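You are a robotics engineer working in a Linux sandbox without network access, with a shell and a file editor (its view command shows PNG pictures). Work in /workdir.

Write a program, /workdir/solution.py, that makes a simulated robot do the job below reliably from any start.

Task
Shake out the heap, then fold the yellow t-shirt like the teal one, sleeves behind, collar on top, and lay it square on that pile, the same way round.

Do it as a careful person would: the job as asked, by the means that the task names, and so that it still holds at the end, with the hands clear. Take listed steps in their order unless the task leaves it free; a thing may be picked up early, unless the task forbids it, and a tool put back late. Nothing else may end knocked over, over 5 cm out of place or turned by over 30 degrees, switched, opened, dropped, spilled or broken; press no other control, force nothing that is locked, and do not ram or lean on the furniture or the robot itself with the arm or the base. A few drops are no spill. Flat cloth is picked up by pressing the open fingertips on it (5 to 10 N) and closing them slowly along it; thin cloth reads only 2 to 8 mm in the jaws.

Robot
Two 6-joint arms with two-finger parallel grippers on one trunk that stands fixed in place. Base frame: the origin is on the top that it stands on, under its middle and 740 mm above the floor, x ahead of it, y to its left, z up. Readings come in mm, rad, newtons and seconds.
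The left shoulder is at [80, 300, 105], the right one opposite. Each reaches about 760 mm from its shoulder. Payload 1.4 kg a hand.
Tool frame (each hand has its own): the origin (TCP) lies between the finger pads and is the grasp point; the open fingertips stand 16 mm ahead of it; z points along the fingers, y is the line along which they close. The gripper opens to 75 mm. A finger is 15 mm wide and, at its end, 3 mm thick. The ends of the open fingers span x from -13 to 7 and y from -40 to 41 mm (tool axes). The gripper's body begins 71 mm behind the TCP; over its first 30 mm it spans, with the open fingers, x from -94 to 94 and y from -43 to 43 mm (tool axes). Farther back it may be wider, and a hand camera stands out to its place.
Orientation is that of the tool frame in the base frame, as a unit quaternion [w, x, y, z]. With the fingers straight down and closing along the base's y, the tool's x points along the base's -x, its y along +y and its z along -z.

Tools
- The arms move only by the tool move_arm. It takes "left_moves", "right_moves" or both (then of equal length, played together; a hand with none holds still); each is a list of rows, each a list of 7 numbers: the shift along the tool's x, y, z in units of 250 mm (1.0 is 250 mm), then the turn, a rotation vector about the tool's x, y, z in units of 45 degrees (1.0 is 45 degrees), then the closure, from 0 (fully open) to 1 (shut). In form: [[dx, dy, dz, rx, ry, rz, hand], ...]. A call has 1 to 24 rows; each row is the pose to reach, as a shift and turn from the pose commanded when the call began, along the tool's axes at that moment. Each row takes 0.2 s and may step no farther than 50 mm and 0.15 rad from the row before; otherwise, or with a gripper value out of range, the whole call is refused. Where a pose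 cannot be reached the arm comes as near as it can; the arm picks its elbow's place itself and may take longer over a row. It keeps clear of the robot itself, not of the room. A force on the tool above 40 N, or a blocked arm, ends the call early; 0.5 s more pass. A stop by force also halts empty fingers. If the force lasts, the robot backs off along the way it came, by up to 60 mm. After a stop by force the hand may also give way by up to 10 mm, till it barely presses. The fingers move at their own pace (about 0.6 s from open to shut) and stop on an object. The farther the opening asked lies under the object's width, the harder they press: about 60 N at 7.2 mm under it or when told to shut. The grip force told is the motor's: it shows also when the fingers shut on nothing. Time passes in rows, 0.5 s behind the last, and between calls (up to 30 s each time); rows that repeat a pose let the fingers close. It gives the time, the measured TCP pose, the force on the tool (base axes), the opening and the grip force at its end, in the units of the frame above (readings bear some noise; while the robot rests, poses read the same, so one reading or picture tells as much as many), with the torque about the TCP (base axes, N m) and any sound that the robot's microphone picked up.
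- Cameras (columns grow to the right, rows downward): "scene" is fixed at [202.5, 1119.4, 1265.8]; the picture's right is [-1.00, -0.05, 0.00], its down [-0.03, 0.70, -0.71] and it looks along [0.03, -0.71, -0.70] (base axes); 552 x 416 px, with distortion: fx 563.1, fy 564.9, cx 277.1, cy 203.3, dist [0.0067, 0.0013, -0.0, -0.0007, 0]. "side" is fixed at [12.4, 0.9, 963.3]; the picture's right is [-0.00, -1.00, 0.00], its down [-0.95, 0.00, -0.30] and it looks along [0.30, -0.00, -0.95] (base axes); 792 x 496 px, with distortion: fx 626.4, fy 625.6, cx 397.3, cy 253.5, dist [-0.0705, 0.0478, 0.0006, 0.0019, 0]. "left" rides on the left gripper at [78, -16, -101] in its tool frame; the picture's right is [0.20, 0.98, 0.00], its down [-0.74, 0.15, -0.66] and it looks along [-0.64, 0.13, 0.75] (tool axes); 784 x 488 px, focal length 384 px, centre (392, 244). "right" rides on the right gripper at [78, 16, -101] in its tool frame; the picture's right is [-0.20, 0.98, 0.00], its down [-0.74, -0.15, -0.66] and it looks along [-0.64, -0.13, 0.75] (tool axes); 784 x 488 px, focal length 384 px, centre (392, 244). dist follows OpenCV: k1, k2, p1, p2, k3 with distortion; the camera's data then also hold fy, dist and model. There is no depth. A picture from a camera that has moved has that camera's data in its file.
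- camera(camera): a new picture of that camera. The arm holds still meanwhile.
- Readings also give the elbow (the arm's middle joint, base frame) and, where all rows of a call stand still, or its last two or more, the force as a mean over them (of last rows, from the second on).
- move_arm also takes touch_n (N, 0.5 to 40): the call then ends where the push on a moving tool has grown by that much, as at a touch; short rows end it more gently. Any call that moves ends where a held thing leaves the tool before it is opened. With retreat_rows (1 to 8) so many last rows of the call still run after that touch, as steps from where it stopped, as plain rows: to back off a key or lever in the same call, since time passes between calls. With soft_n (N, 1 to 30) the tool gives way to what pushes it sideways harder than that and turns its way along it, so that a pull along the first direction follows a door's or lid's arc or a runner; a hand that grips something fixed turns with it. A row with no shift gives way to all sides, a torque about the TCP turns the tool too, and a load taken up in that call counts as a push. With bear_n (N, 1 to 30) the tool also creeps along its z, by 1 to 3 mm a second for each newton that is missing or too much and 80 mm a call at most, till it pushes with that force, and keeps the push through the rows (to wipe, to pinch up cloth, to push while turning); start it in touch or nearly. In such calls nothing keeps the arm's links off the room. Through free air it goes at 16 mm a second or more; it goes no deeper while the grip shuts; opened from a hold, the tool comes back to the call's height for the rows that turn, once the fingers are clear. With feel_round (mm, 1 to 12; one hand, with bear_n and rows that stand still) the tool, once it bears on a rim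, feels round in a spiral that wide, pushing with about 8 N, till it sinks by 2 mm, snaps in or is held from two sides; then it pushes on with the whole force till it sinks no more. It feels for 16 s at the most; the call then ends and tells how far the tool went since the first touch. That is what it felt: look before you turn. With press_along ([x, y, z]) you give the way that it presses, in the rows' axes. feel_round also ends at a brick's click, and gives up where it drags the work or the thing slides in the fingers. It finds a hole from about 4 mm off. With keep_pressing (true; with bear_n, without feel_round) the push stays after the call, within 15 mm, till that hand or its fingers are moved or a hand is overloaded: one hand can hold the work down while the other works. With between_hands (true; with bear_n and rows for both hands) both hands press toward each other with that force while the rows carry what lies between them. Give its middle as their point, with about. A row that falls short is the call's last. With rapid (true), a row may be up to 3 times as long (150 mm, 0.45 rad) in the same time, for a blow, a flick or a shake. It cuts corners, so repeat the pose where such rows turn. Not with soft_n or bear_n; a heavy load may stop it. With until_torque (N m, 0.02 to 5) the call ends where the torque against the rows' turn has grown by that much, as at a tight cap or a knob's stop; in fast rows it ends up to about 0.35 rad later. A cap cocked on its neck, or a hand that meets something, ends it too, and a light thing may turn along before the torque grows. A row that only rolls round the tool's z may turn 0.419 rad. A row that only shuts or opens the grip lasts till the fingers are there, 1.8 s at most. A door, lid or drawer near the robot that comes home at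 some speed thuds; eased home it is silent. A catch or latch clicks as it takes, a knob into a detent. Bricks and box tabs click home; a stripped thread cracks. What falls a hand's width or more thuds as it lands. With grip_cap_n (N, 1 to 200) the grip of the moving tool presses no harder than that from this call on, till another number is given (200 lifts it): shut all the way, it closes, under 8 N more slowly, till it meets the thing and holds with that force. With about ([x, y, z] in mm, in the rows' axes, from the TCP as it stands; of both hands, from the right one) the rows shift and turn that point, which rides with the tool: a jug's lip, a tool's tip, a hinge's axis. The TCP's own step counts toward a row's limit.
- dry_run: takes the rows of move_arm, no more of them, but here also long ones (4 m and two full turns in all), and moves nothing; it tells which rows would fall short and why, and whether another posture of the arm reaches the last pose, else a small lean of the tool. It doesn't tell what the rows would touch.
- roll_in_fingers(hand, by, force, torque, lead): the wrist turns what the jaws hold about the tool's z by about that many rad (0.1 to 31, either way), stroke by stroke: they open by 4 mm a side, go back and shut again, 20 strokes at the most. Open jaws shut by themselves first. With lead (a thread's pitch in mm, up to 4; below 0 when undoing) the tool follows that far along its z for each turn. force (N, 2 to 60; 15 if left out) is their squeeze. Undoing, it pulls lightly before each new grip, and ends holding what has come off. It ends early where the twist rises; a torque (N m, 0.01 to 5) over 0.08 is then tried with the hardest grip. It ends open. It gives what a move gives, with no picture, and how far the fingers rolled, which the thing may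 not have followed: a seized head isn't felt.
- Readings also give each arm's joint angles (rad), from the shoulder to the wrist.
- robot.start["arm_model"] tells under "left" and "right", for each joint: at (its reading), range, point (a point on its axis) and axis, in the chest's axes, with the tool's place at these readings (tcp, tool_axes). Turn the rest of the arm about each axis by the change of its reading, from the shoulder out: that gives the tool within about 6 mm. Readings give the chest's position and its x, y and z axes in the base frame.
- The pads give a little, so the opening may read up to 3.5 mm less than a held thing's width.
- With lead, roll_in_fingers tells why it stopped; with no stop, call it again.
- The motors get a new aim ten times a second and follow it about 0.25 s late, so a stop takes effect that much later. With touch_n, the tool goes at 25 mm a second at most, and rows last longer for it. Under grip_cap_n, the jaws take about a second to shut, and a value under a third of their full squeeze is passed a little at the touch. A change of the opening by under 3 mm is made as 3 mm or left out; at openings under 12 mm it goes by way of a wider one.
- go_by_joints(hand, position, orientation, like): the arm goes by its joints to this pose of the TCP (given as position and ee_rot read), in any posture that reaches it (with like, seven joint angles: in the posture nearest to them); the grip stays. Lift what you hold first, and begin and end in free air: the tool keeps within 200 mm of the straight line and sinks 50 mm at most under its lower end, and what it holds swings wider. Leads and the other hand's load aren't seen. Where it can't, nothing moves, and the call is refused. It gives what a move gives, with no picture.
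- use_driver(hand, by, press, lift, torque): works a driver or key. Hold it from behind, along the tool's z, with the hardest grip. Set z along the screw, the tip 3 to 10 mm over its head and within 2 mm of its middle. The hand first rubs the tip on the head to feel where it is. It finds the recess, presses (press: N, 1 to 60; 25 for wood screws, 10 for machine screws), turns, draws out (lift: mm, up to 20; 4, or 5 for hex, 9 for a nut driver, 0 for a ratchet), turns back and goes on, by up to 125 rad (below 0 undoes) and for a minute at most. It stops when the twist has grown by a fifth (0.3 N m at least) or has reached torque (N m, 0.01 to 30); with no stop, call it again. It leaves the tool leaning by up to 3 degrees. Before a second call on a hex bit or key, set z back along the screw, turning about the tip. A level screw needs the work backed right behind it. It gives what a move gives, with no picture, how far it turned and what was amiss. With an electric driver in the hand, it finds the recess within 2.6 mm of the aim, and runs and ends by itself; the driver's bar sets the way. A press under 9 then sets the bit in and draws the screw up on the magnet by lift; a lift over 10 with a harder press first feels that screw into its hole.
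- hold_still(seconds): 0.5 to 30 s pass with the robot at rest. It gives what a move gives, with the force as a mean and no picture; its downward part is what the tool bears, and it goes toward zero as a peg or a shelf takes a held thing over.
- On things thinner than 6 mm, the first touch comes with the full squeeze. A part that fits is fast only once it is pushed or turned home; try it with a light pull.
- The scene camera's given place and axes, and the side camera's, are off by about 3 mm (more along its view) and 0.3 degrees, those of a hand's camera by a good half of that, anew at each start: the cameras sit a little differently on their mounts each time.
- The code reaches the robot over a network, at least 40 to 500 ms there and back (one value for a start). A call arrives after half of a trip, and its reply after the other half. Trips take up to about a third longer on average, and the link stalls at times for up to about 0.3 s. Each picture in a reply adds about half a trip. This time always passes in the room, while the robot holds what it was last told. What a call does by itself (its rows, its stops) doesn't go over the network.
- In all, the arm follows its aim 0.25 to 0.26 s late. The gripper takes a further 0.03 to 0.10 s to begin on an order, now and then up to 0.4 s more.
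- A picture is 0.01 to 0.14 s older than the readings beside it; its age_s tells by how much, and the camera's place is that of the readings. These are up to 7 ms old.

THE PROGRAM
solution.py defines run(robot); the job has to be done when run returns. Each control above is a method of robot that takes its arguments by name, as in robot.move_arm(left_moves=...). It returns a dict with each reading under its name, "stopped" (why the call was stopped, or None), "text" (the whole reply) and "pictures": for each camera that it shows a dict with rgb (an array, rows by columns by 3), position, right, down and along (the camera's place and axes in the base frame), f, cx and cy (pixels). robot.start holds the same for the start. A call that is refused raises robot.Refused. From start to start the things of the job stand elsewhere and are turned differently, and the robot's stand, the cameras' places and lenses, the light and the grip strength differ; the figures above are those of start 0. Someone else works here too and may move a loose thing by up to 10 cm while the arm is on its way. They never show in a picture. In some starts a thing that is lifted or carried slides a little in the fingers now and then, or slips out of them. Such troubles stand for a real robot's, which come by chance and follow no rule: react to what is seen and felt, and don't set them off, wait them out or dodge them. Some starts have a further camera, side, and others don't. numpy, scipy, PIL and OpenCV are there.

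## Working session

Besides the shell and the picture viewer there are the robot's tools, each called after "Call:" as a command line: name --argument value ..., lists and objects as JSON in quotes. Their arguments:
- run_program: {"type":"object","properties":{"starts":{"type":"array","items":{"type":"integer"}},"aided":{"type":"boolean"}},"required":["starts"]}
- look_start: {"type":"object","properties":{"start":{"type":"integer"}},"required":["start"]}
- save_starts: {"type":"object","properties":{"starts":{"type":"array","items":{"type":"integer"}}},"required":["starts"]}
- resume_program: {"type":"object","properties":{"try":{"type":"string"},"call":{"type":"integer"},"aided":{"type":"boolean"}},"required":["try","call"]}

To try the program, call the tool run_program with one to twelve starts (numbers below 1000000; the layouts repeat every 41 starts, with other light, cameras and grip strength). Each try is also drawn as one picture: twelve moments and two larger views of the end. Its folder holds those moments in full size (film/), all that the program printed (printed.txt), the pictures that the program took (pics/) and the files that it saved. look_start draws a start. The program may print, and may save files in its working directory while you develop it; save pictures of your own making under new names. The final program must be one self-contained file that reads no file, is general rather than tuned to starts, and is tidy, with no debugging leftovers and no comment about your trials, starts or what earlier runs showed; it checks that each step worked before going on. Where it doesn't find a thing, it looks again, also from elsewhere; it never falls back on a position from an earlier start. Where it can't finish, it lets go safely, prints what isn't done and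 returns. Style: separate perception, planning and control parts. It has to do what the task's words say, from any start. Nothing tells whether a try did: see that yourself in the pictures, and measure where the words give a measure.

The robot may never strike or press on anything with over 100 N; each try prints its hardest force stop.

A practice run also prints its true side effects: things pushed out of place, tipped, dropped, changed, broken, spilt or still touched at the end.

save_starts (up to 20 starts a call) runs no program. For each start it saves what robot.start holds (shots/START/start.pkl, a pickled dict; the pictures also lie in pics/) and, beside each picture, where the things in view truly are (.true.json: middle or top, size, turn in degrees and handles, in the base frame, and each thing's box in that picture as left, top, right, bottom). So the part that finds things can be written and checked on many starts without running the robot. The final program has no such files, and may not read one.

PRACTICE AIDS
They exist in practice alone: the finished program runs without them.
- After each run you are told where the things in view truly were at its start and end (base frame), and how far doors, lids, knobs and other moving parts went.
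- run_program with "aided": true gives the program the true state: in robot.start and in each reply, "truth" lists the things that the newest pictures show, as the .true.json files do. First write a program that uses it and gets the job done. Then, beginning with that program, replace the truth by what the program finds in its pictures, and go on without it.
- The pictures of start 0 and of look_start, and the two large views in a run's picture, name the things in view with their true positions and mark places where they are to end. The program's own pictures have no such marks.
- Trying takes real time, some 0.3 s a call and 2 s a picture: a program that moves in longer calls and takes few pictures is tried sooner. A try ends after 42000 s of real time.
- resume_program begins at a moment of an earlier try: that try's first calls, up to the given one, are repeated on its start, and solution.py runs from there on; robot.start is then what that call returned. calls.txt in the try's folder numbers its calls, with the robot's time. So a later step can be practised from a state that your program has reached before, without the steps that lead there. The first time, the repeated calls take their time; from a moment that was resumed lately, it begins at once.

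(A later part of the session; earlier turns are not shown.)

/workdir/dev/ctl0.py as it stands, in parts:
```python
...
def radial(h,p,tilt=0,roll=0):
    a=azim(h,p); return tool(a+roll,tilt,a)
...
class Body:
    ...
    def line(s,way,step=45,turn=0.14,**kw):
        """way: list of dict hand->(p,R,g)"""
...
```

View /workdir/tmp/a.png

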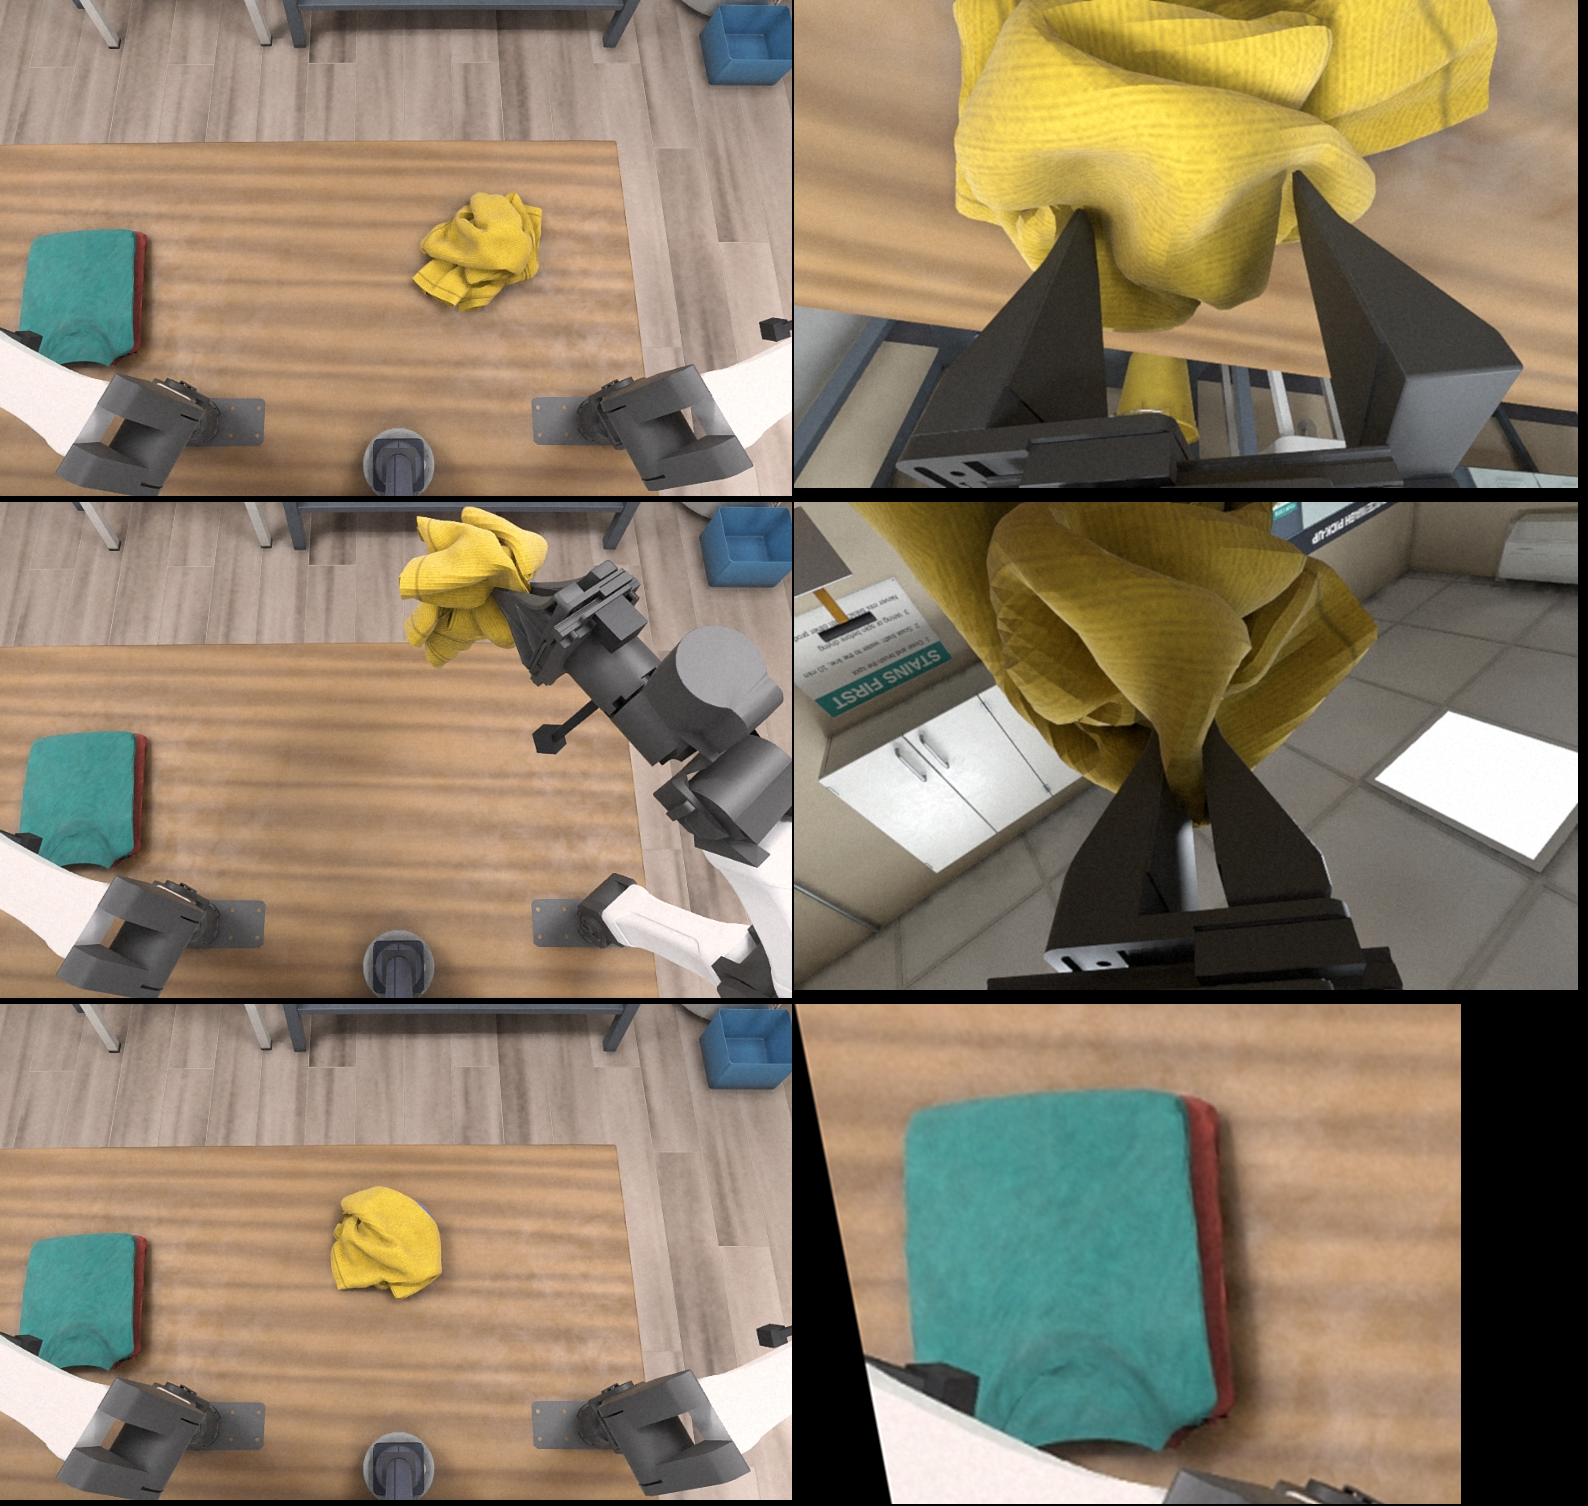

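```bash
cd /workdir; cat > dev/e2.py <<'EOF'
def run(robot):
    print('wall',time.time()%10000)
    b=Body(robot)
    print(robot.dry_run(left_moves=[[0,0,0,0,0,0,0]])['text'])
    print(robot.dry_run(left_moves=[[-3,0,0,0,0,0,0]])['text'])
    pr=(200,-560,220)
    b.line([{'right':(pr,radial('right',pr,40),0)}])
    for xy,tilt in (((250,100),0),((450,100),15),((200,180),0)):
        p=(*xy,120); b.line([{'left':(p,radial('left',p,tilt),0)}])
        for z in (40,22,18,14,10,6,2,-2,-6):
            b.line([{'left':((*xy,z),None,0)}])
        b.line([{'left':((*xy,-5.5),None,.5)},{'left':((*xy,-6),None,1)}])
        b.line([{'left':((*xy,60),None,1)}])
        b.line([{'left':((*xy,40),None,0)}])
        b.line([{'left':((*xy,0),None,0)}],touch_n=4)
        b.line([{'left':((*xy,60),None,0)}])
    b.line([{'left':((*xy,25),None,0)}])
    r=b.line([{'left':(None,None,0)},{},{},{}],bear_n=7); print(r['text'])
    r=b.line([{'left':(None,None,1)}],bear_n=7); print(r['text'])
    b.line([{'left':((*xy,100),None,1)}])
    r=b.line([{'left':(None,None,0)}])
    r=b.line([{'left':(None,None,1)}])
    r=b.line([{'left':(None,None,0.5)}])
    q=radial('left',(300,200),0).as_quat()
    r=robot.go_by_joints(hand='left',position=[300,200,100],orientation=[q[3],q[0],q[1],q[2]]); print(r['text'])
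    print('wall',time.time()%10000)
EOF
cat dev/ctl0.py dev/e2.py > solution.py
```

```text
(no output)
```

Call:
run_program --starts '[0,2,5,14,17,18,19,20]' --aided true

```text
start 0: the program ran to its end; ended at 60 s after 56 calls; force stops 0; side effects: none; picture: runs/006_start0/film.png
truly, at the start (base frame, mm): yellow t-shirt middle [327.0, -139.0, 32.0], its own corners (two of the hem, then the upper outer ends) [[406.0, -135.0, 1.0], [334.0, -144.0, 1.0], [278.0, -41.0, 1.0], [382.0, -216.0, 1.0]], the middle of its top edge [243.0, -117.0, 5.0], 21% lying open; folded teal t-shirt middle [245.0, 495.0, 31.0], turned 94.0 degrees; folded red t-shirt middle [244.0, 490.0, 10.0], turned 91.0 degrees
truly, at the end (base frame, mm): yellow t-shirt middle [327.0, -139.0, 32.0], its own corners (two of the hem, then the upper outer ends) [[406.0, -135.0, 1.0], [334.0, -144.0, 1.0], [278.0, -41.0, 1.0], [382.0, -216.0, 1.0]], the middle of its top edge [243.0, -117.0, 5.0], 21% lying open; folded red t-shirt middle [244.0, 490.0, 10.0], turned 91.0 degrees; folded teal t-shirt middle [245.0, 495.0, 31.0], turned 94.0 degrees
 -0.1]
right_mean force: [0.07, -0.09, 0.05]
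right_wrist_torque: [0.03, -0.01, -0.04]
right_finger_gap: 75.0
right_finger_force: 0.0
right_joint angles: [-1.077, -0.328, 0.0, 1.833, 0.955, 1.571, 0.002]
right_elbow: [29.0, -243.0, 355.0]
left joints allow a turn about the tool's z of: [2.269, -2.269]
chest position: [0.0, 0.1, 104.9]
chest axes: [[1.0, 0.0, 0.0], [0.0, 1.0, 0.0], [0.0, 0.0, 1.0]]
t=54.1 real 0.8 rows 1 None | left cmd [200. 180.  25.] got [200.0, 179.2, 15.7] ang 0.4 gap 0.0 F [-0.2, -0.6, 2.6]
time: 54.1
left_position: [200.0, 179.2, 15.7]
left_ee_rot: [0.002, 0.345, 0.939, -0.005]
left_ft_force: [-0.2, -0.6, 2.6]
left_wrist_torque: [-0.01, 0.03, 0.0]
left_finger_gap: 0.0
left_finger_force: 46.0
left_joint angles: [0.707, -0.072, 0.0, 2.342, 0.864, 1.564, 0.003]
left_elbow: [61.0, 299.0, 367.9]
right_position: [198.9, -557.8, 217.0]
right_ee_rot: [0.288, 0.484, 0.808, -0.172]
right_ft_force: [-0.1, -0.6, -0.6]
right_wrist_torque: [-0.02, 0.01, 0.01]
right_finger_gap: 75.0
right_finger_force: 0.0
right_joint angles: [-1.077, -0.328, 0.0, 1.833, 0.955, 1.571, 0.002]
right_elbow: [29.0, -243.0, 355.0]
left joints allow a turn about the tool's z of: [2.269, -2.269]
chest position: [0.0, 0.1, 104.9]
chest axes: [[1.0, 0.0, 0.0], [0.0, 1.0, 0.0], [0.0, 0.0, 1.0]]
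t=55.1 real 0.6 rows 2 None | left cmd [200. 180. 100.] got [197.2, 182.2, 83.4] ang 0.9 gap 0.0 F [-0.6, 0.1, -1.0]
t=56.4 real 0.7 rows 1 None | left cmd [200. 180. 100.] got [198.7, 181.5, 84.7] ang 0.7 gap 75.0 F [0.1, -0.3, -0.2]
t=57.5 real 0.9 rows 1 None | left cmd [200. 180. 100.] got [198.8, 181.5, 84.7] ang 0.7 gap 0.0 F [0.0, 0.0, -0.9]
t=58.5 real 0.6 rows 1 None | left cmd [200. 180. 100.] got [198.8, 181.5, 84.7] ang 0.7 gap 38.1 F [-0.9, -0.2, -0.6]
time: 59.6
left_position: [296.9, 198.9, 100.0]
left_ee_rot: [0.003, 0.194, 0.981, -0.002]
left_ft_force: [-1.7, 0.0, -1.9]
left_wrist_torque: [-0.02, 0.01, 0.05]
left_finger_gap: 38.1
left_finger_force: 0.1
left_joint angles: [0.4, 0.11, 0.0, 1.808, 1.216, 1.567, 0.009]
left_elbow: [105.0, 280.9, 367.2]
right_position: [199.0, -557.8, 217.0]
right_ee_rot: [0.288, 0.484, 0.808, -0.172]
right_ft_force: [-0.1, 1.1, -0.1]
right_wrist_torque: [0.0, 0.02, 0.04]
right_finger_gap: 75.0
right_finger_force: 0.0
right_joint angles: [-1.077, -0.328, 0.0, 1.833, 0.955, 1.571, 0.002]
right_elbow: [29.0, -243.0, 355.0]
chest position: [0.0, 0.1, 104.9]
chest axes: [[1.0, 0.0, 0.0], [0.0, 1.0, 0.0], [0.0, 0.0, 1.0]]
wall 840.7031767368317

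start 2: the program ran to its end; ended at 70 s after 56 calls; force stops 0; side effects: none; picture: runs/006_start2/film.png
truly, at the start (base frame, mm): yellow t-shirt middle [327.0, -139.0, 32.0], its own corners (two of the hem, then the upper outer ends) [[406.0, -135.0, 1.0], [334.0, -144.0, 1.0], [278.0, -41.0, 1.0], [382.0, -216.0, 1.0]], the middle of its top edge [243.0, -117.0, 5.0], 21% lying open; folded teal t-shirt middle [244.0, 514.0, 31.0], turned 95.0 degrees; folded red t-shirt middle [243.0, 508.0, 10.0], turned 92.0 degrees
truly, at the end (base frame, mm): yellow t-shirt middle [327.0, -139.0, 32.0], its own corners (two of the hem, then the upper outer ends) [[406.0, -135.0, 1.0], [334.0, -144.0, 1.0], [278.0, -41.0, 1.0], [382.0, -216.0, 1.0]], the middle of its top edge [243.0, -117.0, 5.0], 21% lying open; folded red t-shirt middle [243.0, 508.0, 10.0], turned 92.0 degrees; folded teal t-shirt middle [244.0, 514.0, 31.0], turned 95.0 degrees
e: [1.1, 0.6, 0.0]
right_mean force: [0.11, -0.14, 0.24]
right_wrist_torque: [-0.03, 0.01, 0.03]
right_finger_gap: 74.9
right_finger_force: 0.2
right_joint angles: [-1.084, -0.33, 0.0, 1.838, 0.941, 1.571, -0.003]
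right_elbow: [29.1, -242.0, 355.0]
left joints allow a turn about the tool's z of: [2.269, -2.269]
chest position: [0.1, 0.1, 105.1]
chest axes: [[1.0, 0.0, 0.0], [0.0, 1.0, 0.0], [0.0, 0.0, 1.0]]
t=63.1 real 0.9 rows 1 None | left cmd [200. 180.  25.] got [199.3, 181.4, 16.3] ang 0.3 gap 0.0 F [0.8, -0.2, 2.4]
time: 63.1
left_position: [199.3, 181.4, 16.3]
left_ee_rot: [-0.001, 0.346, 0.938, 0.0]
left_ft_force: [0.8, -0.2, 2.4]
left_wrist_torque: [0.02, 0.03, -0.01]
left_finger_gap: 0.0
left_finger_force: 41.5
left_joint angles: [0.707, -0.072, 0.0, 2.342, 0.873, 1.571, 0.0]
left_elbow: [61.0, 299.0, 368.1]
right_position: [197.8, -560.7, 216.8]
right_ee_rot: [0.29, 0.484, 0.807, -0.175]
right_ft_force: [0.7, 0.4, 0.1]
right_wrist_torque: [-0.02, -0.02, 0.01]
right_finger_gap: 74.9
right_finger_force: 0.0
right_joint angles: [-1.084, -0.33, 0.0, 1.838, 0.941, 1.571, -0.003]
right_elbow: [29.1, -242.0, 355.0]
left joints allow a turn about the tool's z of: [2.269, -2.269]
chest position: [0.1, 0.1, 105.1]
chest axes: [[1.0, 0.0, 0.0], [0.0, 1.0, 0.0], [0.0, 0.0, 1.0]]
t=64.3 real 0.8 rows 2 None | left cmd [200. 180. 100.] got [197.5, 184.1, 86.7] ang 1.2 gap 0.0 F [-1.1, 0.1, -1.3]
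t=65.8 real 1.1 rows 1 None | left cmd [200. 180. 100.] got [198.2, 184.3, 87.8] ang 1.3 gap 74.9 F [-0.6, -0.6, -1.0]
t=67.2 real 0.8 rows 1 None | left cmd [200. 180. 100.] got [198.4, 184.3, 87.9] ang 1.2 gap 0.0 F [0.2, -0.5, -0.8]
t=68.4 real 0.7 rows 1 None | left cmd [200. 180. 100.] got [198.3, 184.2, 87.9] ang 1.2 gap 38.2 F [0.2, -0.6, -0.6]
time: 69.6
left_position: [295.8, 199.3, 99.4]
left_ee_rot: [0.001, 0.198, 0.98, 0.001]
left_ft_force: [-2.9, 1.1, -1.1]
left_wrist_torque: [0.03, -0.01, 0.02]
left_finger_gap: 38.2
left_finger_force: 0.1
left_joint angles: [0.403, 0.11, 0.0, 1.81, 1.22, 1.573, 0.005]
left_elbow: [104.8, 281.1, 367.1]
right_position: [197.8, -560.7, 216.8]
right_ee_rot: [0.29, 0.484, 0.807, -0.175]
right_ft_force: [-0.3, -0.1, 0.2]
right_wrist_torque: [0.0, 0.01, 0.02]
right_finger_gap: 74.9
right_finger_force: 0.0
right_joint angles: [-1.084, -0.33, 0.0, 1.838, 0.941, 1.571, -0.003]
right_elbow: [29.1, -242.0, 355.0]
chest position: [0.1, 0.1, 105.1]
chest axes: [[1.0, 0.0, 0.0], [0.0, 1.0, 0.0], [0.0, 0.0, 1.0]]
wall 847.3773102760315

start 5: the program ran to its end; ended at 57 s after 56 calls; force stops 0; side effects: none; picture: runs/006_start5/film.png
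truly, at the start (base frame, mm): yellow t-shirt middle [333.0, -121.0, 32.0], its own corners (two of the hem, then the upper outer ends) [[254.0, -125.0, 1.0], [326.0, -116.0, 1.0], [382.0, -219.0, 1.0], [278.0, -44.0, 1.0]], the middle of its top edge [417.0, -143.0, 5.0], 20% lying open; folded red t-shirt middle [217.0, 500.0, 10.0], turned 90.0 degrees; folded teal t-shirt middle [216.0, 504.0, 31.0], turned 93.0 degrees
truly, at the end (base frame, mm): yellow t-shirt middle [333.0, -121.0, 32.0], its own corners (two of the hem, then the upper outer ends) [[254.0, -125.0, 1.0], [326.0, -116.0, 1.0], [382.0, -219.0, 1.0], [278.0, -44.0, 1.0]], the middle of its top edge [417.0, -143.0, 5.0], 20% lying open; folded red t-shirt middle [217.0, 500.0, 10.0], turned 90.0 degrees; folded teal t-shirt middle [216.0, 504.0, 31.0], turned 93.0 degrees
, 0.4, -0.2]
right_mean force: [-0.12, 0.01, 0.02]
right_wrist_torque: [-0.01, 0.04, 0.03]
right_finger_gap: 75.0
right_finger_force: 0.0
right_joint angles: [-1.073, -0.326, 0.0, 1.831, 0.953, 1.576, 0.003]
right_elbow: [29.0, -242.9, 355.1]
left joints allow a turn about the tool's z of: [2.269, -2.269]
chest position: [0.1, 0.1, 105.0]
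chest axes: [[1.0, 0.0, 0.0], [0.0, 1.0, 0.0], [0.0, 0.0, 1.0]]
t=51.1 real 0.8 rows 1 None | left cmd [200. 180.  25.] got [199.4, 180.1, 16.6] ang 0.3 gap 0.0 F [0.3, -2.3, 4.2]
time: 51.1
left_position: [199.4, 180.1, 16.6]
left_ee_rot: [-0.003, 0.345, 0.938, -0.003]
left_ft_force: [0.3, -2.3, 4.2]
left_wrist_torque: [0.0, 0.02, -0.02]
left_finger_gap: 0.0
left_finger_force: 40.7
left_joint angles: [0.703, -0.066, 0.0, 2.335, 0.874, 1.564, 0.0]
left_elbow: [62.0, 298.2, 367.8]
right_position: [199.3, -558.6, 217.1]
right_ee_rot: [0.288, 0.484, 0.808, -0.173]
right_ft_force: [0.3, -0.7, 0.1]
right_wrist_torque: [0.01, -0.04, -0.02]
right_finger_gap: 75.0
right_finger_force: 0.0
right_joint angles: [-1.073, -0.326, 0.0, 1.831, 0.953, 1.576, 0.003]
right_elbow: [29.0, -242.9, 355.1]
left joints allow a turn about the tool's z of: [2.269, -2.269]
chest position: [0.1, 0.1, 105.0]
chest axes: [[1.0, 0.0, 0.0], [0.0, 1.0, 0.0], [0.0, 0.0, 1.0]]
t=52.1 real 0.6 rows 2 None | left cmd [200. 180. 100.] got [197.6, 182.6, 81.4] ang 1.0 gap 0.0 F [0.2, -0.5, -1.4]
t=53.2 real 0.7 rows 1 None | left cmd [200. 180. 100.] got [198.2, 183.8, 83.5] ang 0.8 gap 75.0 F [0.4, 0.1, -1.8]
t=54.4 real 0.9 rows 1 None | left cmd [200. 180. 100.] got [198.2, 183.7, 83.6] ang 0.7 gap 0.0 F [-0.6, 0.3, -0.7]
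t=55.5 real 0.7 rows 1 None | left cmd [200. 180. 100.] got [198.2, 183.6, 83.7] ang 0.7 gap 38.1 F [-0.3, 0.2, -0.1]
time: 56.5
left_position: [298.5, 200.2, 99.7]
left_ee_rot: [0.004, 0.2, 0.98, -0.001]
left_ft_force: [-1.7, 1.4, -0.7]
left_wrist_torque: [-0.01, -0.03, 0.0]
left_finger_gap: 38.1
left_finger_force: 0.1
left_joint angles: [0.398, 0.112, 0.0, 1.806, 1.215, 1.571, -0.005]
left_elbow: [105.9, 281.1, 367.0]
right_position: [199.3, -558.6, 217.1]
right_ee_rot: [0.287, 0.484, 0.808, -0.174]
right_ft_force: [0.5, -0.4, -0.2]
right_wrist_torque: [0.0, 0.0, -0.01]
right_finger_gap: 75.0
right_finger_force: 0.0
right_joint angles: [-1.073, -0.326, 0.0, 1.831, 0.953, 1.576, 0.003]
right_elbow: [29.0, -242.9, 355.1]
chest position: [0.1, 0.1, 105.0]
chest axes: [[1.0, 0.0, 0.0], [0.0, 1.0, 0.0], [0.0, 0.0, 1.0]]
wall 839.1583871841431

start 14: the program ran to its end; ended at 58 s after 56 calls; force stops 0; side effects: none; picture: runs/006_start14/film.png
truly, at the start (base frame, mm): yellow t-shirt middle [333.0, -121.0, 32.0], its own corners (two of the hem, then the upper outer ends) [[254.0, -125.0, 1.0], [326.0, -116.0, 1.0], [382.0, -219.0, 1.0], [278.0, -44.0, 1.0]], the middle of its top edge [417.0, -143.0, 5.0], 20% lying open; folded red t-shirt middle [191.0, 536.0, 10.0], turned 73.0 degrees; folded teal t-shirt middle [189.0, 538.0, 31.0], turned 76.0 degrees
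truly, at the end (base frame, mm): yellow t-shirt middle [333.0, -121.0, 32.0], its own corners (two of the hem, then the upper outer ends) [[254.0, -125.0, 1.0], [326.0, -116.0, 1.0], [382.0, -219.0, 1.0], [278.0, -44.0, 1.0]], the middle of its top edge [417.0, -143.0, 5.0], 20% lying open; folded red t-shirt middle [191.0, 536.0, 10.0], turned 73.0 degrees; folded teal t-shirt middle [189.0, 538.0, 31.0], turned 76.0 degrees
0.7, 0.0, 0.7]
right_mean force: [-0.1, 0.02, 0.22]
right_wrist_torque: [-0.02, -0.01, -0.01]
right_finger_gap: 75.0
right_finger_force: 0.0
right_joint angles: [-1.075, -0.323, 0.0, 1.827, 0.956, 1.574, 0.0]
right_elbow: [29.9, -243.9, 354.8]
left joints allow a turn about the tool's z of: [2.269, -2.269]
chest position: [-0.1, -0.1, 105.1]
chest axes: [[1.0, 0.0, 0.0], [0.0, 1.0, 0.0], [0.0, 0.0, 1.0]]
t=52.3 real 0.8 rows 1 None | left cmd [200. 180.  25.] got [199.3, 178.5, 17.5] ang 0.1 gap 0.0 F [0.1, -0.8, 5.2]
time: 52.3
left_position: [199.3, 178.5, 17.5]
left_ee_rot: [0.001, 0.348, 0.938, 0.0]
left_ft_force: [0.1, -0.8, 5.2]
left_wrist_torque: [-0.04, 0.03, 0.02]
left_finger_gap: 0.0
left_finger_force: 42.9
left_joint angles: [0.717, -0.072, 0.0, 2.335, 0.876, 1.573, 0.007]
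left_elbow: [61.1, 299.0, 368.2]
right_position: [199.3, -558.3, 216.8]
right_ee_rot: [0.285, 0.483, 0.81, -0.172]
right_ft_force: [-0.2, -0.1, 0.5]
right_wrist_torque: [-0.01, 0.01, 0.01]
right_finger_gap: 75.0
right_finger_force: 0.1
right_joint angles: [-1.073, -0.323, 0.0, 1.827, 0.956, 1.574, 0.0]
right_elbow: [29.9, -243.9, 354.8]
left joints allow a turn about the tool's z of: [2.269, -2.269]
chest position: [-0.1, -0.1, 105.1]
chest axes: [[1.0, 0.0, 0.0], [0.0, 1.0, 0.0], [0.0, 0.0, 1.0]]
t=53.4 real 0.9 rows 2 None | left cmd [200. 180. 100.] got [196.7, 181.3, 83.2] ang 1.0 gap 0.0 F [1.0, 0.5, -1.3]
t=54.7 real 0.8 rows 1 None | left cmd [200. 180. 100.] got [196.8, 181.1, 84.3] ang 0.9 gap 74.6 F [0.6, 0.4, -1.6]
t=55.9 real 0.7 rows 1 None | left cmd [200. 180. 100.] got [196.7, 181.2, 84.6] ang 0.9 gap 0.0 F [-0.1, 0.8, -1.0]
t=56.9 real 0.6 rows 1 None | left cmd [200. 180. 100.] got [196.9, 181.1, 84.7] ang 0.7 gap 38.0 F [0.0, -0.2, -1.0]
time: 58.0
left_position: [298.3, 199.8, 99.9]
left_ee_rot: [0.005, 0.2, 0.98, 0.002]
left_ft_force: [-2.3, -0.2, -1.0]
left_wrist_torque: [0.04, -0.01, -0.02]
left_finger_gap: 38.0
left_finger_force: 0.0
left_joint angles: [0.401, 0.112, 0.0, 1.806, 1.215, 1.576, -0.002]
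left_elbow: [105.0, 281.2, 367.0]
right_position: [199.2, -558.3, 216.8]
right_ee_rot: [0.285, 0.483, 0.81, -0.172]
right_ft_force: [0.5, -0.3, 0.4]
right_wrist_torque: [0.0, 0.03, -0.01]
right_finger_gap: 75.0
right_finger_force: 0.0
right_joint angles: [-1.073, -0.323, 0.0, 1.827, 0.956, 1.574, 0.0]
right_elbow: [29.9, -243.9, 354.8]
chest position: [-0.1, -0.1, 105.1]
chest axes: [[1.0, 0.0, 0.0], [0.0, 1.0, 0.0], [0.0, 0.0, 1.0]]
wall 840.3777406215668

start 17: the program ran to its end; ended at 57 s after 56 calls; force stops 0; side effects: none; picture: runs/006_start17/film.png
truly, at the start (base frame, mm): yellow t-shirt middle [333.0, -121.0, 32.0], its own corners (two of the hem, then the upper outer ends) [[254.0, -125.0, 1.0], [326.0, -116.0, 1.0], [382.0, -219.0, 1.0], [278.0, -44.0, 1.0]], the middle of its top edge [417.0, -143.0, 5.0], 20% lying open; folded red t-shirt middle [214.0, 533.0, 10.0], turned 67.0 degrees; folded teal t-shirt middle [213.0, 540.0, 31.0], turned 70.0 degrees
truly, at the end (base frame, mm): yellow t-shirt middle [333.0, -121.0, 32.0], its own corners (two of the hem, then the upper outer ends) [[254.0, -125.0, 1.0], [326.0, -116.0, 1.0], [382.0, -219.0, 1.0], [278.0, -44.0, 1.0]], the middle of its top edge [417.0, -143.0, 5.0], 20% lying open; folded red t-shirt middle [214.0, 533.0, 10.0], turned 67.0 degrees; folded teal t-shirt middle [213.0, 540.0, 31.0], turned 70.0 degrees
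0.2, 0.0, 0.1]
right_mean force: [0.04, 0.42, -0.14]
right_wrist_torque: [0.02, -0.01, -0.01]
right_finger_gap: 75.1
right_finger_force: 0.0
right_joint angles: [-1.077, -0.319, 0.0, 1.819, 0.953, 1.574, 0.0]
right_elbow: [30.0, -245.1, 356.1]
left joints allow a turn about the tool's z of: [2.269, -2.269]
chest position: [-0.1, -0.1, 105.0]
chest axes: [[1.0, 0.0, 0.0], [0.0, 1.0, 0.0], [0.0, 0.0, 1.0]]
t=51.8 real 1.1 rows 1 None | left cmd [200. 180.  25.] got [201.5, 179.4, 16.4] ang 0.4 gap 0.0 F [0.1, -0.3, 4.1]
time: 51.8
left_position: [201.5, 179.4, 16.4]
left_ee_rot: [-0.002, 0.344, 0.939, 0.002]
left_ft_force: [0.1, -0.3, 4.1]
left_wrist_torque: [-0.06, 0.0, 0.0]
left_finger_gap: 0.0
left_finger_force: 40.2
left_joint angles: [0.707, -0.054, 0.0, 2.327, 0.876, 1.573, 0.003]
left_elbow: [64.1, 295.9, 368.9]
right_position: [199.6, -561.1, 219.5]
right_ee_rot: [0.289, 0.484, 0.807, -0.175]
right_ft_force: [0.5, 0.1, 0.1]
right_wrist_torque: [0.0, 0.02, 0.02]
right_finger_gap: 75.1
right_finger_force: 0.2
right_joint angles: [-1.077, -0.319, 0.0, 1.819, 0.953, 1.574, 0.0]
right_elbow: [30.0, -245.1, 356.1]
left joints allow a turn about the tool's z of: [2.269, -2.269]
chest position: [-0.1, -0.1, 105.0]
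chest axes: [[1.0, 0.0, 0.0], [0.0, 1.0, 0.0], [0.0, 0.0, 1.0]]
t=52.7 real 0.7 rows 2 None | left cmd [200. 180. 100.] got [198.4, 183.4, 82.7] ang 1.0 gap 0.0 F [-1.1, 0.6, -1.3]
t=53.9 real 0.7 rows 1 None | left cmd [200. 180. 100.] got [198.8, 184.0, 84.4] ang 0.9 gap 74.8 F [-0.4, -0.1, -1.7]
t=55.1 real 0.7 rows 1 None | left cmd [200. 180. 100.] got [198.8, 183.8, 84.5] ang 0.8 gap 0.0 F [0.2, 1.4, 0.2]
t=56.0 real 0.6 rows 1 None | left cmd [200. 180. 100.] got [199.0, 183.9, 84.5] ang 0.8 gap 38.0 F [-0.3, -0.5, -1.0]
time: 57.0
left_position: [298.5, 200.0, 99.1]
left_ee_rot: [0.002, 0.198, 0.98, 0.0]
left_ft_force: [-2.2, 0.7, -1.6]
left_wrist_torque: [-0.03, -0.04, 0.06]
left_finger_gap: 38.0
left_finger_force: 0.1
left_joint angles: [0.398, 0.117, 0.0, 1.805, 1.215, 1.571, -0.002]
left_elbow: [106.9, 279.9, 366.9]
right_position: [199.6, -561.1, 219.5]
right_ee_rot: [0.289, 0.484, 0.807, -0.175]
right_ft_force: [0.0, -0.1, -0.2]
right_wrist_torque: [0.0, 0.02, 0.02]
right_finger_gap: 75.1
right_finger_force: 0.1
right_joint angles: [-1.077, -0.319, 0.0, 1.819, 0.953, 1.574, 0.0]
right_elbow: [30.0, -245.1, 356.1]
chest position: [-0.1, -0.1, 105.0]
chest axes: [[1.0, 0.0, 0.0], [0.0, 1.0, 0.0], [0.0, 0.0, 1.0]]
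wall 839.0879194736481

start 18: the program ran to its end; ended at 73 s after 56 calls; force stops 0; side effects: none; picture: runs/006_start18/film.png
truly, at the start (base frame, mm): yellow t-shirt middle [333.0, -121.0, 32.0], its own corners (two of the hem, then the upper outer ends) [[254.0, -125.0, 1.0], [326.0, -116.0, 1.0], [382.0, -219.0, 1.0], [278.0, -44.0, 1.0]], the middle of its top edge [417.0, -143.0, 5.0], 20% lying open; folded red t-shirt middle [222.0, 562.0, 10.0], turned 77.0 degrees; folded teal t-shirt middle [220.0, 561.0, 31.0], turned 79.0 degrees
truly, at the end (base frame, mm): yellow t-shirt middle [333.0, -121.0, 32.0], its own corners (two of the hem, then the upper outer ends) [[254.0, -125.0, 1.0], [326.0, -116.0, 1.0], [382.0, -219.0, 1.0], [278.0, -44.0, 1.0]], the middle of its top edge [417.0, -143.0, 5.0], 20% lying open; folded red t-shirt middle [222.0, 562.0, 10.0], turned 77.0 degrees; folded teal t-shirt middle [220.0, 561.0, 31.0], turned 79.0 degrees
t_mean force: [-0.16, 0.04, -0.09]
right_wrist_torque: [-0.01, 0.01, -0.02]
right_finger_gap: 75.0
right_finger_force: 0.0
right_joint angles: [-1.084, -0.323, 0.0, 1.819, 0.962, 1.571, -0.007]
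right_elbow: [29.9, -244.1, 355.1]
left joints allow a turn about the tool's z of: [2.269, -2.269]
chest position: [0.0, 0.0, 104.9]
chest axes: [[1.0, 0.0, 0.0001], [0.0, 1.0, 0.0], [-0.0001, 0.0, 1.0]]
t=66.5 real 1.2 rows 1 None | left cmd [200. 180.  25.] got [200.4, 181.6, 16.5] ang 0.2 gap 0.0 F [1.1, -1.7, 5.6]
time: 66.5
left_position: [200.4, 181.6, 16.5]
left_ee_rot: [0.002, 0.346, 0.938, 0.003]
left_ft_force: [1.1, -1.7, 5.6]
left_wrist_torque: [0.05, 0.03, 0.01]
left_finger_gap: 0.0
left_finger_force: 40.5
left_joint angles: [0.709, -0.073, 0.0, 2.342, 0.871, 1.578, 0.002]
left_elbow: [60.9, 299.0, 367.9]
right_position: [197.1, -560.1, 219.4]
right_ee_rot: [0.287, 0.483, 0.809, -0.174]
right_ft_force: [0.5, 0.3, -0.5]
right_wrist_torque: [0.02, -0.01, -0.02]
right_finger_gap: 75.0
right_finger_force: 0.0
right_joint angles: [-1.084, -0.323, 0.0, 1.819, 0.962, 1.571, -0.007]
right_elbow: [29.9, -244.1, 355.1]
left joints allow a turn about the tool's z of: [2.269, -2.269]
chest position: [0.0, 0.0, 104.9]
chest axes: [[1.0, 0.0, 0.0], [0.0, 1.0, 0.0], [0.0, 0.0, 1.0]]
t=67.8 real 1.2 rows 2 None | left cmd [200. 180. 100.] got [198.6, 185.4, 79.8] ang 1.2 gap 0.0 F [0.6, 0.0, -2.0]
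t=69.3 real 0.9 rows 1 None | left cmd [200. 180. 100.] got [199.1, 185.2, 82.3] ang 1.0 gap 75.0 F [-0.4, 0.4, -0.8]
t=70.7 real 0.9 rows 1 None | left cmd [200. 180. 100.] got [199.2, 185.1, 82.5] ang 0.8 gap 0.0 F [0.2, -0.2, -1.3]
t=72.0 real 0.8 rows 1 None | left cmd [200. 180. 100.] got [199.2, 185.1, 82.5] ang 0.9 gap 38.1 F [0.5, -0.3, -1.3]
time: 73.3
left_position: [299.9, 200.6, 100.4]
left_ee_rot: [0.007, 0.204, 0.979, 0.001]
left_ft_force: [-1.8, 0.0, -0.7]
left_wrist_torque: [0.0, -0.07, -0.02]
left_finger_gap: 38.1
left_finger_force: 0.1
left_joint angles: [0.398, 0.112, 0.0, 1.803, 1.213, 1.576, -0.014]
left_elbow: [106.0, 281.1, 367.0]
right_position: [197.3, -559.9, 219.4]
right_ee_rot: [0.287, 0.483, 0.809, -0.174]
right_ft_force: [-0.5, -0.3, -0.1]
right_wrist_torque: [-0.01, 0.01, 0.0]
right_finger_gap: 75.0
right_finger_force: 0.0
right_joint angles: [-1.082, -0.323, 0.0, 1.819, 0.962, 1.571, -0.007]
right_elbow: [29.9, -244.1, 355.1]
chest position: [0.0, 0.0, 104.9]
chest axes: [[1.0, 0.0, 0.0], [0.0, 1.0, 0.0], [0.0, 0.0, 1.0]]
wall 862.4847590923309

start 19: the program ran to its end; ended at 75 s after 56 calls; force stops 0; side effects: none; picture: runs/006_start19/film.png
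truly, at the start (base frame, mm): yellow t-shirt middle [333.0, -121.0, 32.0], its own corners (two of the hem, then the upper outer ends) [[254.0, -125.0, 1.0], [326.0, -116.0, 1.0], [382.0, -219.0, 1.0], [278.0, -44.0, 1.0]], the middle of its top edge [417.0, -143.0, 5.0], 20% lying open; folded red t-shirt middle [218.0, 528.0, 10.0], turned 109.0 degrees; folded teal t-shirt middle [216.0, 532.0, 31.0], turned 112.0 degrees
truly, at the end (base frame, mm): yellow t-shirt middle [333.0, -121.0, 32.0], its own corners (two of the hem, then the upper outer ends) [[254.0, -125.0, 1.0], [326.0, -116.0, 1.0], [382.0, -219.0, 1.0], [278.0, -44.0, 1.0]], the middle of its top edge [417.0, -143.0, 5.0], 20% lying open; folded teal t-shirt middle [216.0, 532.0, 31.0], turned 112.0 degrees; folded red t-shirt middle [218.0, 528.0, 10.0], turned 109.0 degrees
0.5]
right_mean force: [-0.02, 0.16, -0.02]
right_wrist_torque: [0.0, -0.01, 0.0]
right_finger_gap: 75.0
right_finger_force: 0.0
right_joint angles: [-1.068, -0.326, 0.0, 1.827, 0.949, 1.583, 0.007]
right_elbow: [29.1, -243.1, 355.1]
left joints allow a turn about the tool's z of: [2.094, -2.269]
chest position: [0.1, -0.1, 104.9]
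chest axes: [[1.0, 0.0, 0.0], [0.0, 1.0, 0.0], [0.0, 0.0, 1.0]]
t=67.2 real 1.2 rows 1 None | left cmd [200. 180.  25.] got [199.5, 176.2, 16.9] ang 1.6 gap 0.0 F [-1.3, -0.3, 5.7]
time: 67.2
left_position: [199.5, 176.2, 16.9]
left_ee_rot: [-0.004, 0.345, 0.939, -0.016]
left_ft_force: [-1.3, -0.3, 5.7]
left_wrist_torque: [-0.05, -0.02, -0.02]
left_finger_gap: 0.0
left_finger_force: 33.9
left_joint angles: [0.698, -0.063, 0.0, 2.33, 0.871, 1.538, -0.005]
left_elbow: [63.0, 298.1, 368.8]
right_position: [200.4, -559.0, 218.8]
right_ee_rot: [0.289, 0.484, 0.807, -0.177]
right_ft_force: [1.4, -0.1, 0.7]
right_wrist_torque: [0.01, 0.01, -0.03]
right_finger_gap: 75.0
right_finger_force: 0.0
right_joint angles: [-1.068, -0.326, 0.0, 1.827, 0.949, 1.583, 0.007]
right_elbow: [29.1, -243.1, 355.1]
left joints allow a turn about the tool's z of: [2.094, -2.269]
chest position: [0.1, -0.1, 104.9]
chest axes: [[1.0, 0.0, 0.0], [0.0, 1.0, 0.0], [0.0, 0.0, 1.0]]
t=68.5 real 1.3 rows 2 None | left cmd [200. 180. 100.] got [199.9, 180.7, 81.5] ang 0.9 gap 0.0 F [-0.5, 0.9, -0.9]
t=70.1 real 1.0 rows 1 None | left cmd [200. 180. 100.] got [200.5, 180.3, 83.0] ang 0.6 gap 75.0 F [-0.6, 0.2, -0.5]
t=71.8 real 1.1 rows 1 None | left cmd [200. 180. 100.] got [200.8, 180.8, 83.2] ang 0.6 gap 0.0 F [0.4, -0.3, 0.1]
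t=73.1 real 0.8 rows 1 None | left cmd [200. 180. 100.] got [200.9, 180.7, 83.2] ang 0.6 gap 38.0 F [-0.3, -0.7, -1.1]
time: 74.4
left_position: [299.7, 199.5, 100.2]
left_ee_rot: [0.009, 0.202, 0.979, 0.0]
left_ft_force: [-0.7, 0.9, -1.7]
left_wrist_torque: [-0.02, -0.03, -0.01]
left_finger_gap: 38.0
left_finger_force: 0.0
left_joint angles: [0.4, 0.108, 0.0, 1.806, 1.208, 1.574, -0.007]
left_elbow: [105.0, 281.1, 367.0]
right_position: [200.5, -559.0, 218.8]
right_ee_rot: [0.289, 0.484, 0.807, -0.177]
right_ft_force: [0.5, -0.8, 0.7]
right_wrist_torque: [0.0, 0.04, 0.0]
right_finger_gap: 75.0
right_finger_force: 0.1
right_joint angles: [-1.068, -0.326, 0.0, 1.827, 0.949, 1.583, 0.007]
right_elbow: [29.1, -243.1, 355.1]
chest position: [0.1, -0.1, 104.9]
chest axes: [[1.0, 0.0, 0.0], [0.0, 1.0, 0.0], [0.0, 0.0, 1.0]]
wall 863.8151078224182

start 20: the program ran to its end; ended at 62 s after 56 calls; force stops 0; side effects: none; picture: runs/006_start20/film.png
truly, at the start (base frame, mm): yellow t-shirt middle [333.0, -121.0, 32.0], its own corners (two of the hem, then the upper outer ends) [[254.0, -125.0, 1.0], [326.0, -116.0, 1.0], [382.0, -219.0, 1.0], [278.0, -44.0, 1.0]], the middle of its top edge [417.0, -143.0, 5.0], 20% lying open; folded red t-shirt middle [247.0, 498.0, 10.0], turned 67.0 degrees; folded teal t-shirt middle [245.0, 505.0, 31.0], turned 70.0 degrees
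truly, at the end (base frame, mm): yellow t-shirt middle [333.0, -121.0, 32.0], its own corners (two of the hem, then the upper outer ends) [[254.0, -125.0, 1.0], [326.0, -116.0, 1.0], [382.0, -219.0, 1.0], [278.0, -44.0, 1.0]], the middle of its top edge [417.0, -143.0, 5.0], 20% lying open; folded red t-shirt middle [247.0, 498.0, 10.0], turned 67.0 degrees; folded teal t-shirt middle [245.0, 505.0, 31.0], turned 70.0 degrees
0.1]
right_mean force: [0.31, 0.21, 0.21]
right_wrist_torque: [-0.01, 0.01, -0.04]
right_finger_gap: 75.0
right_finger_force: 0.0
right_joint angles: [-1.072, -0.328, 0.0, 1.826, 0.955, 1.574, 0.002]
right_elbow: [28.9, -242.9, 355.0]
left joints allow a turn about the tool's z of: [2.269, -2.269]
chest position: [-0.0, 0.1, 104.9]
chest axes: [[1.0, 0.0, 0.0001], [0.0, 1.0, 0.0], [-0.0001, 0.0, 1.0]]
t=55.7 real 1.2 rows 1 None | left cmd [200. 180.  25.] got [200.1, 179.6, 16.0] ang 0.2 gap 0.0 F [0.1, -1.1, 5.8]
time: 55.7
left_position: [200.1, 179.6, 16.0]
left_ee_rot: [-0.001, 0.348, 0.938, 0.003]
left_ft_force: [0.1, -1.1, 5.8]
left_wrist_torque: [0.0, -0.03, 0.01]
left_finger_gap: 0.0
left_finger_force: 39.6
left_joint angles: [0.714, -0.061, 0.0, 2.334, 0.873, 1.576, 0.002]
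left_elbow: [63.1, 297.0, 368.9]
right_position: [200.0, -558.5, 219.2]
right_ee_rot: [0.29, 0.482, 0.809, -0.174]
right_ft_force: [0.7, -0.1, 0.1]
right_wrist_torque: [-0.02, 0.0, -0.01]
right_finger_gap: 75.0
right_finger_force: 0.1
right_joint angles: [-1.072, -0.328, 0.0, 1.826, 0.955, 1.574, 0.002]
right_elbow: [28.9, -242.9, 355.0]
left joints allow a turn about the tool's z of: [2.269, -2.269]
chest position: [-0.0, 0.1, 104.9]
chest axes: [[1.0, 0.0, 0.0], [0.0, 1.0, 0.0], [0.0, 0.0, 1.0]]
t=56.8 real 0.7 rows 2 None | left cmd [200. 180. 100.] got [197.1, 182.6, 81.7] ang 1.1 gap 0.0 F [-0.3, 0.9, -1.8]
t=58.0 real 0.7 rows 1 None | left cmd [200. 180. 100.] got [197.1, 183.0, 83.2] ang 1.0 gap 75.0 F [0.1, 0.1, -0.7]
t=59.3 real 0.8 rows 1 None | left cmd [200. 180. 100.] got [197.1, 182.8, 83.3] ang 1.0 gap 0.0 F [0.2, 0.1, -1.2]
t=60.5 real 1.0 rows 1 None | left cmd [200. 180. 100.] got [197.2, 182.8, 83.4] ang 0.9 gap 38.1 F [-1.4, 0.1, -0.4]
time: 61.6
left_position: [298.1, 200.2, 99.5]
left_ee_rot: [0.003, 0.197, 0.98, 0.002]
left_ft_force: [-3.1, 0.8, -1.3]
left_wrist_torque: [0.01, -0.05, -0.02]
left_finger_gap: 38.1
left_finger_force: 0.1
left_joint angles: [0.4, 0.115, 0.0, 1.803, 1.218, 1.576, 0.002]
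left_elbow: [106.0, 280.1, 367.0]
right_position: [200.2, -558.4, 219.2]
right_ee_rot: [0.29, 0.482, 0.809, -0.174]
right_ft_force: [0.4, -0.6, -0.3]
right_wrist_torque: [0.01, -0.01, 0.02]
right_finger_gap: 75.0
right_finger_force: 0.0
right_joint angles: [-1.072, -0.328, 0.0, 1.826, 0.955, 1.574, 0.002]
right_elbow: [28.9, -242.9, 355.0]
chest position: [-0.0, 0.1, 104.9]
chest axes: [[1.0, 0.0, 0.0], [0.0, 1.0, 0.0], [0.0, 0.0, 1.0]]
wall 842.4387483596802
```

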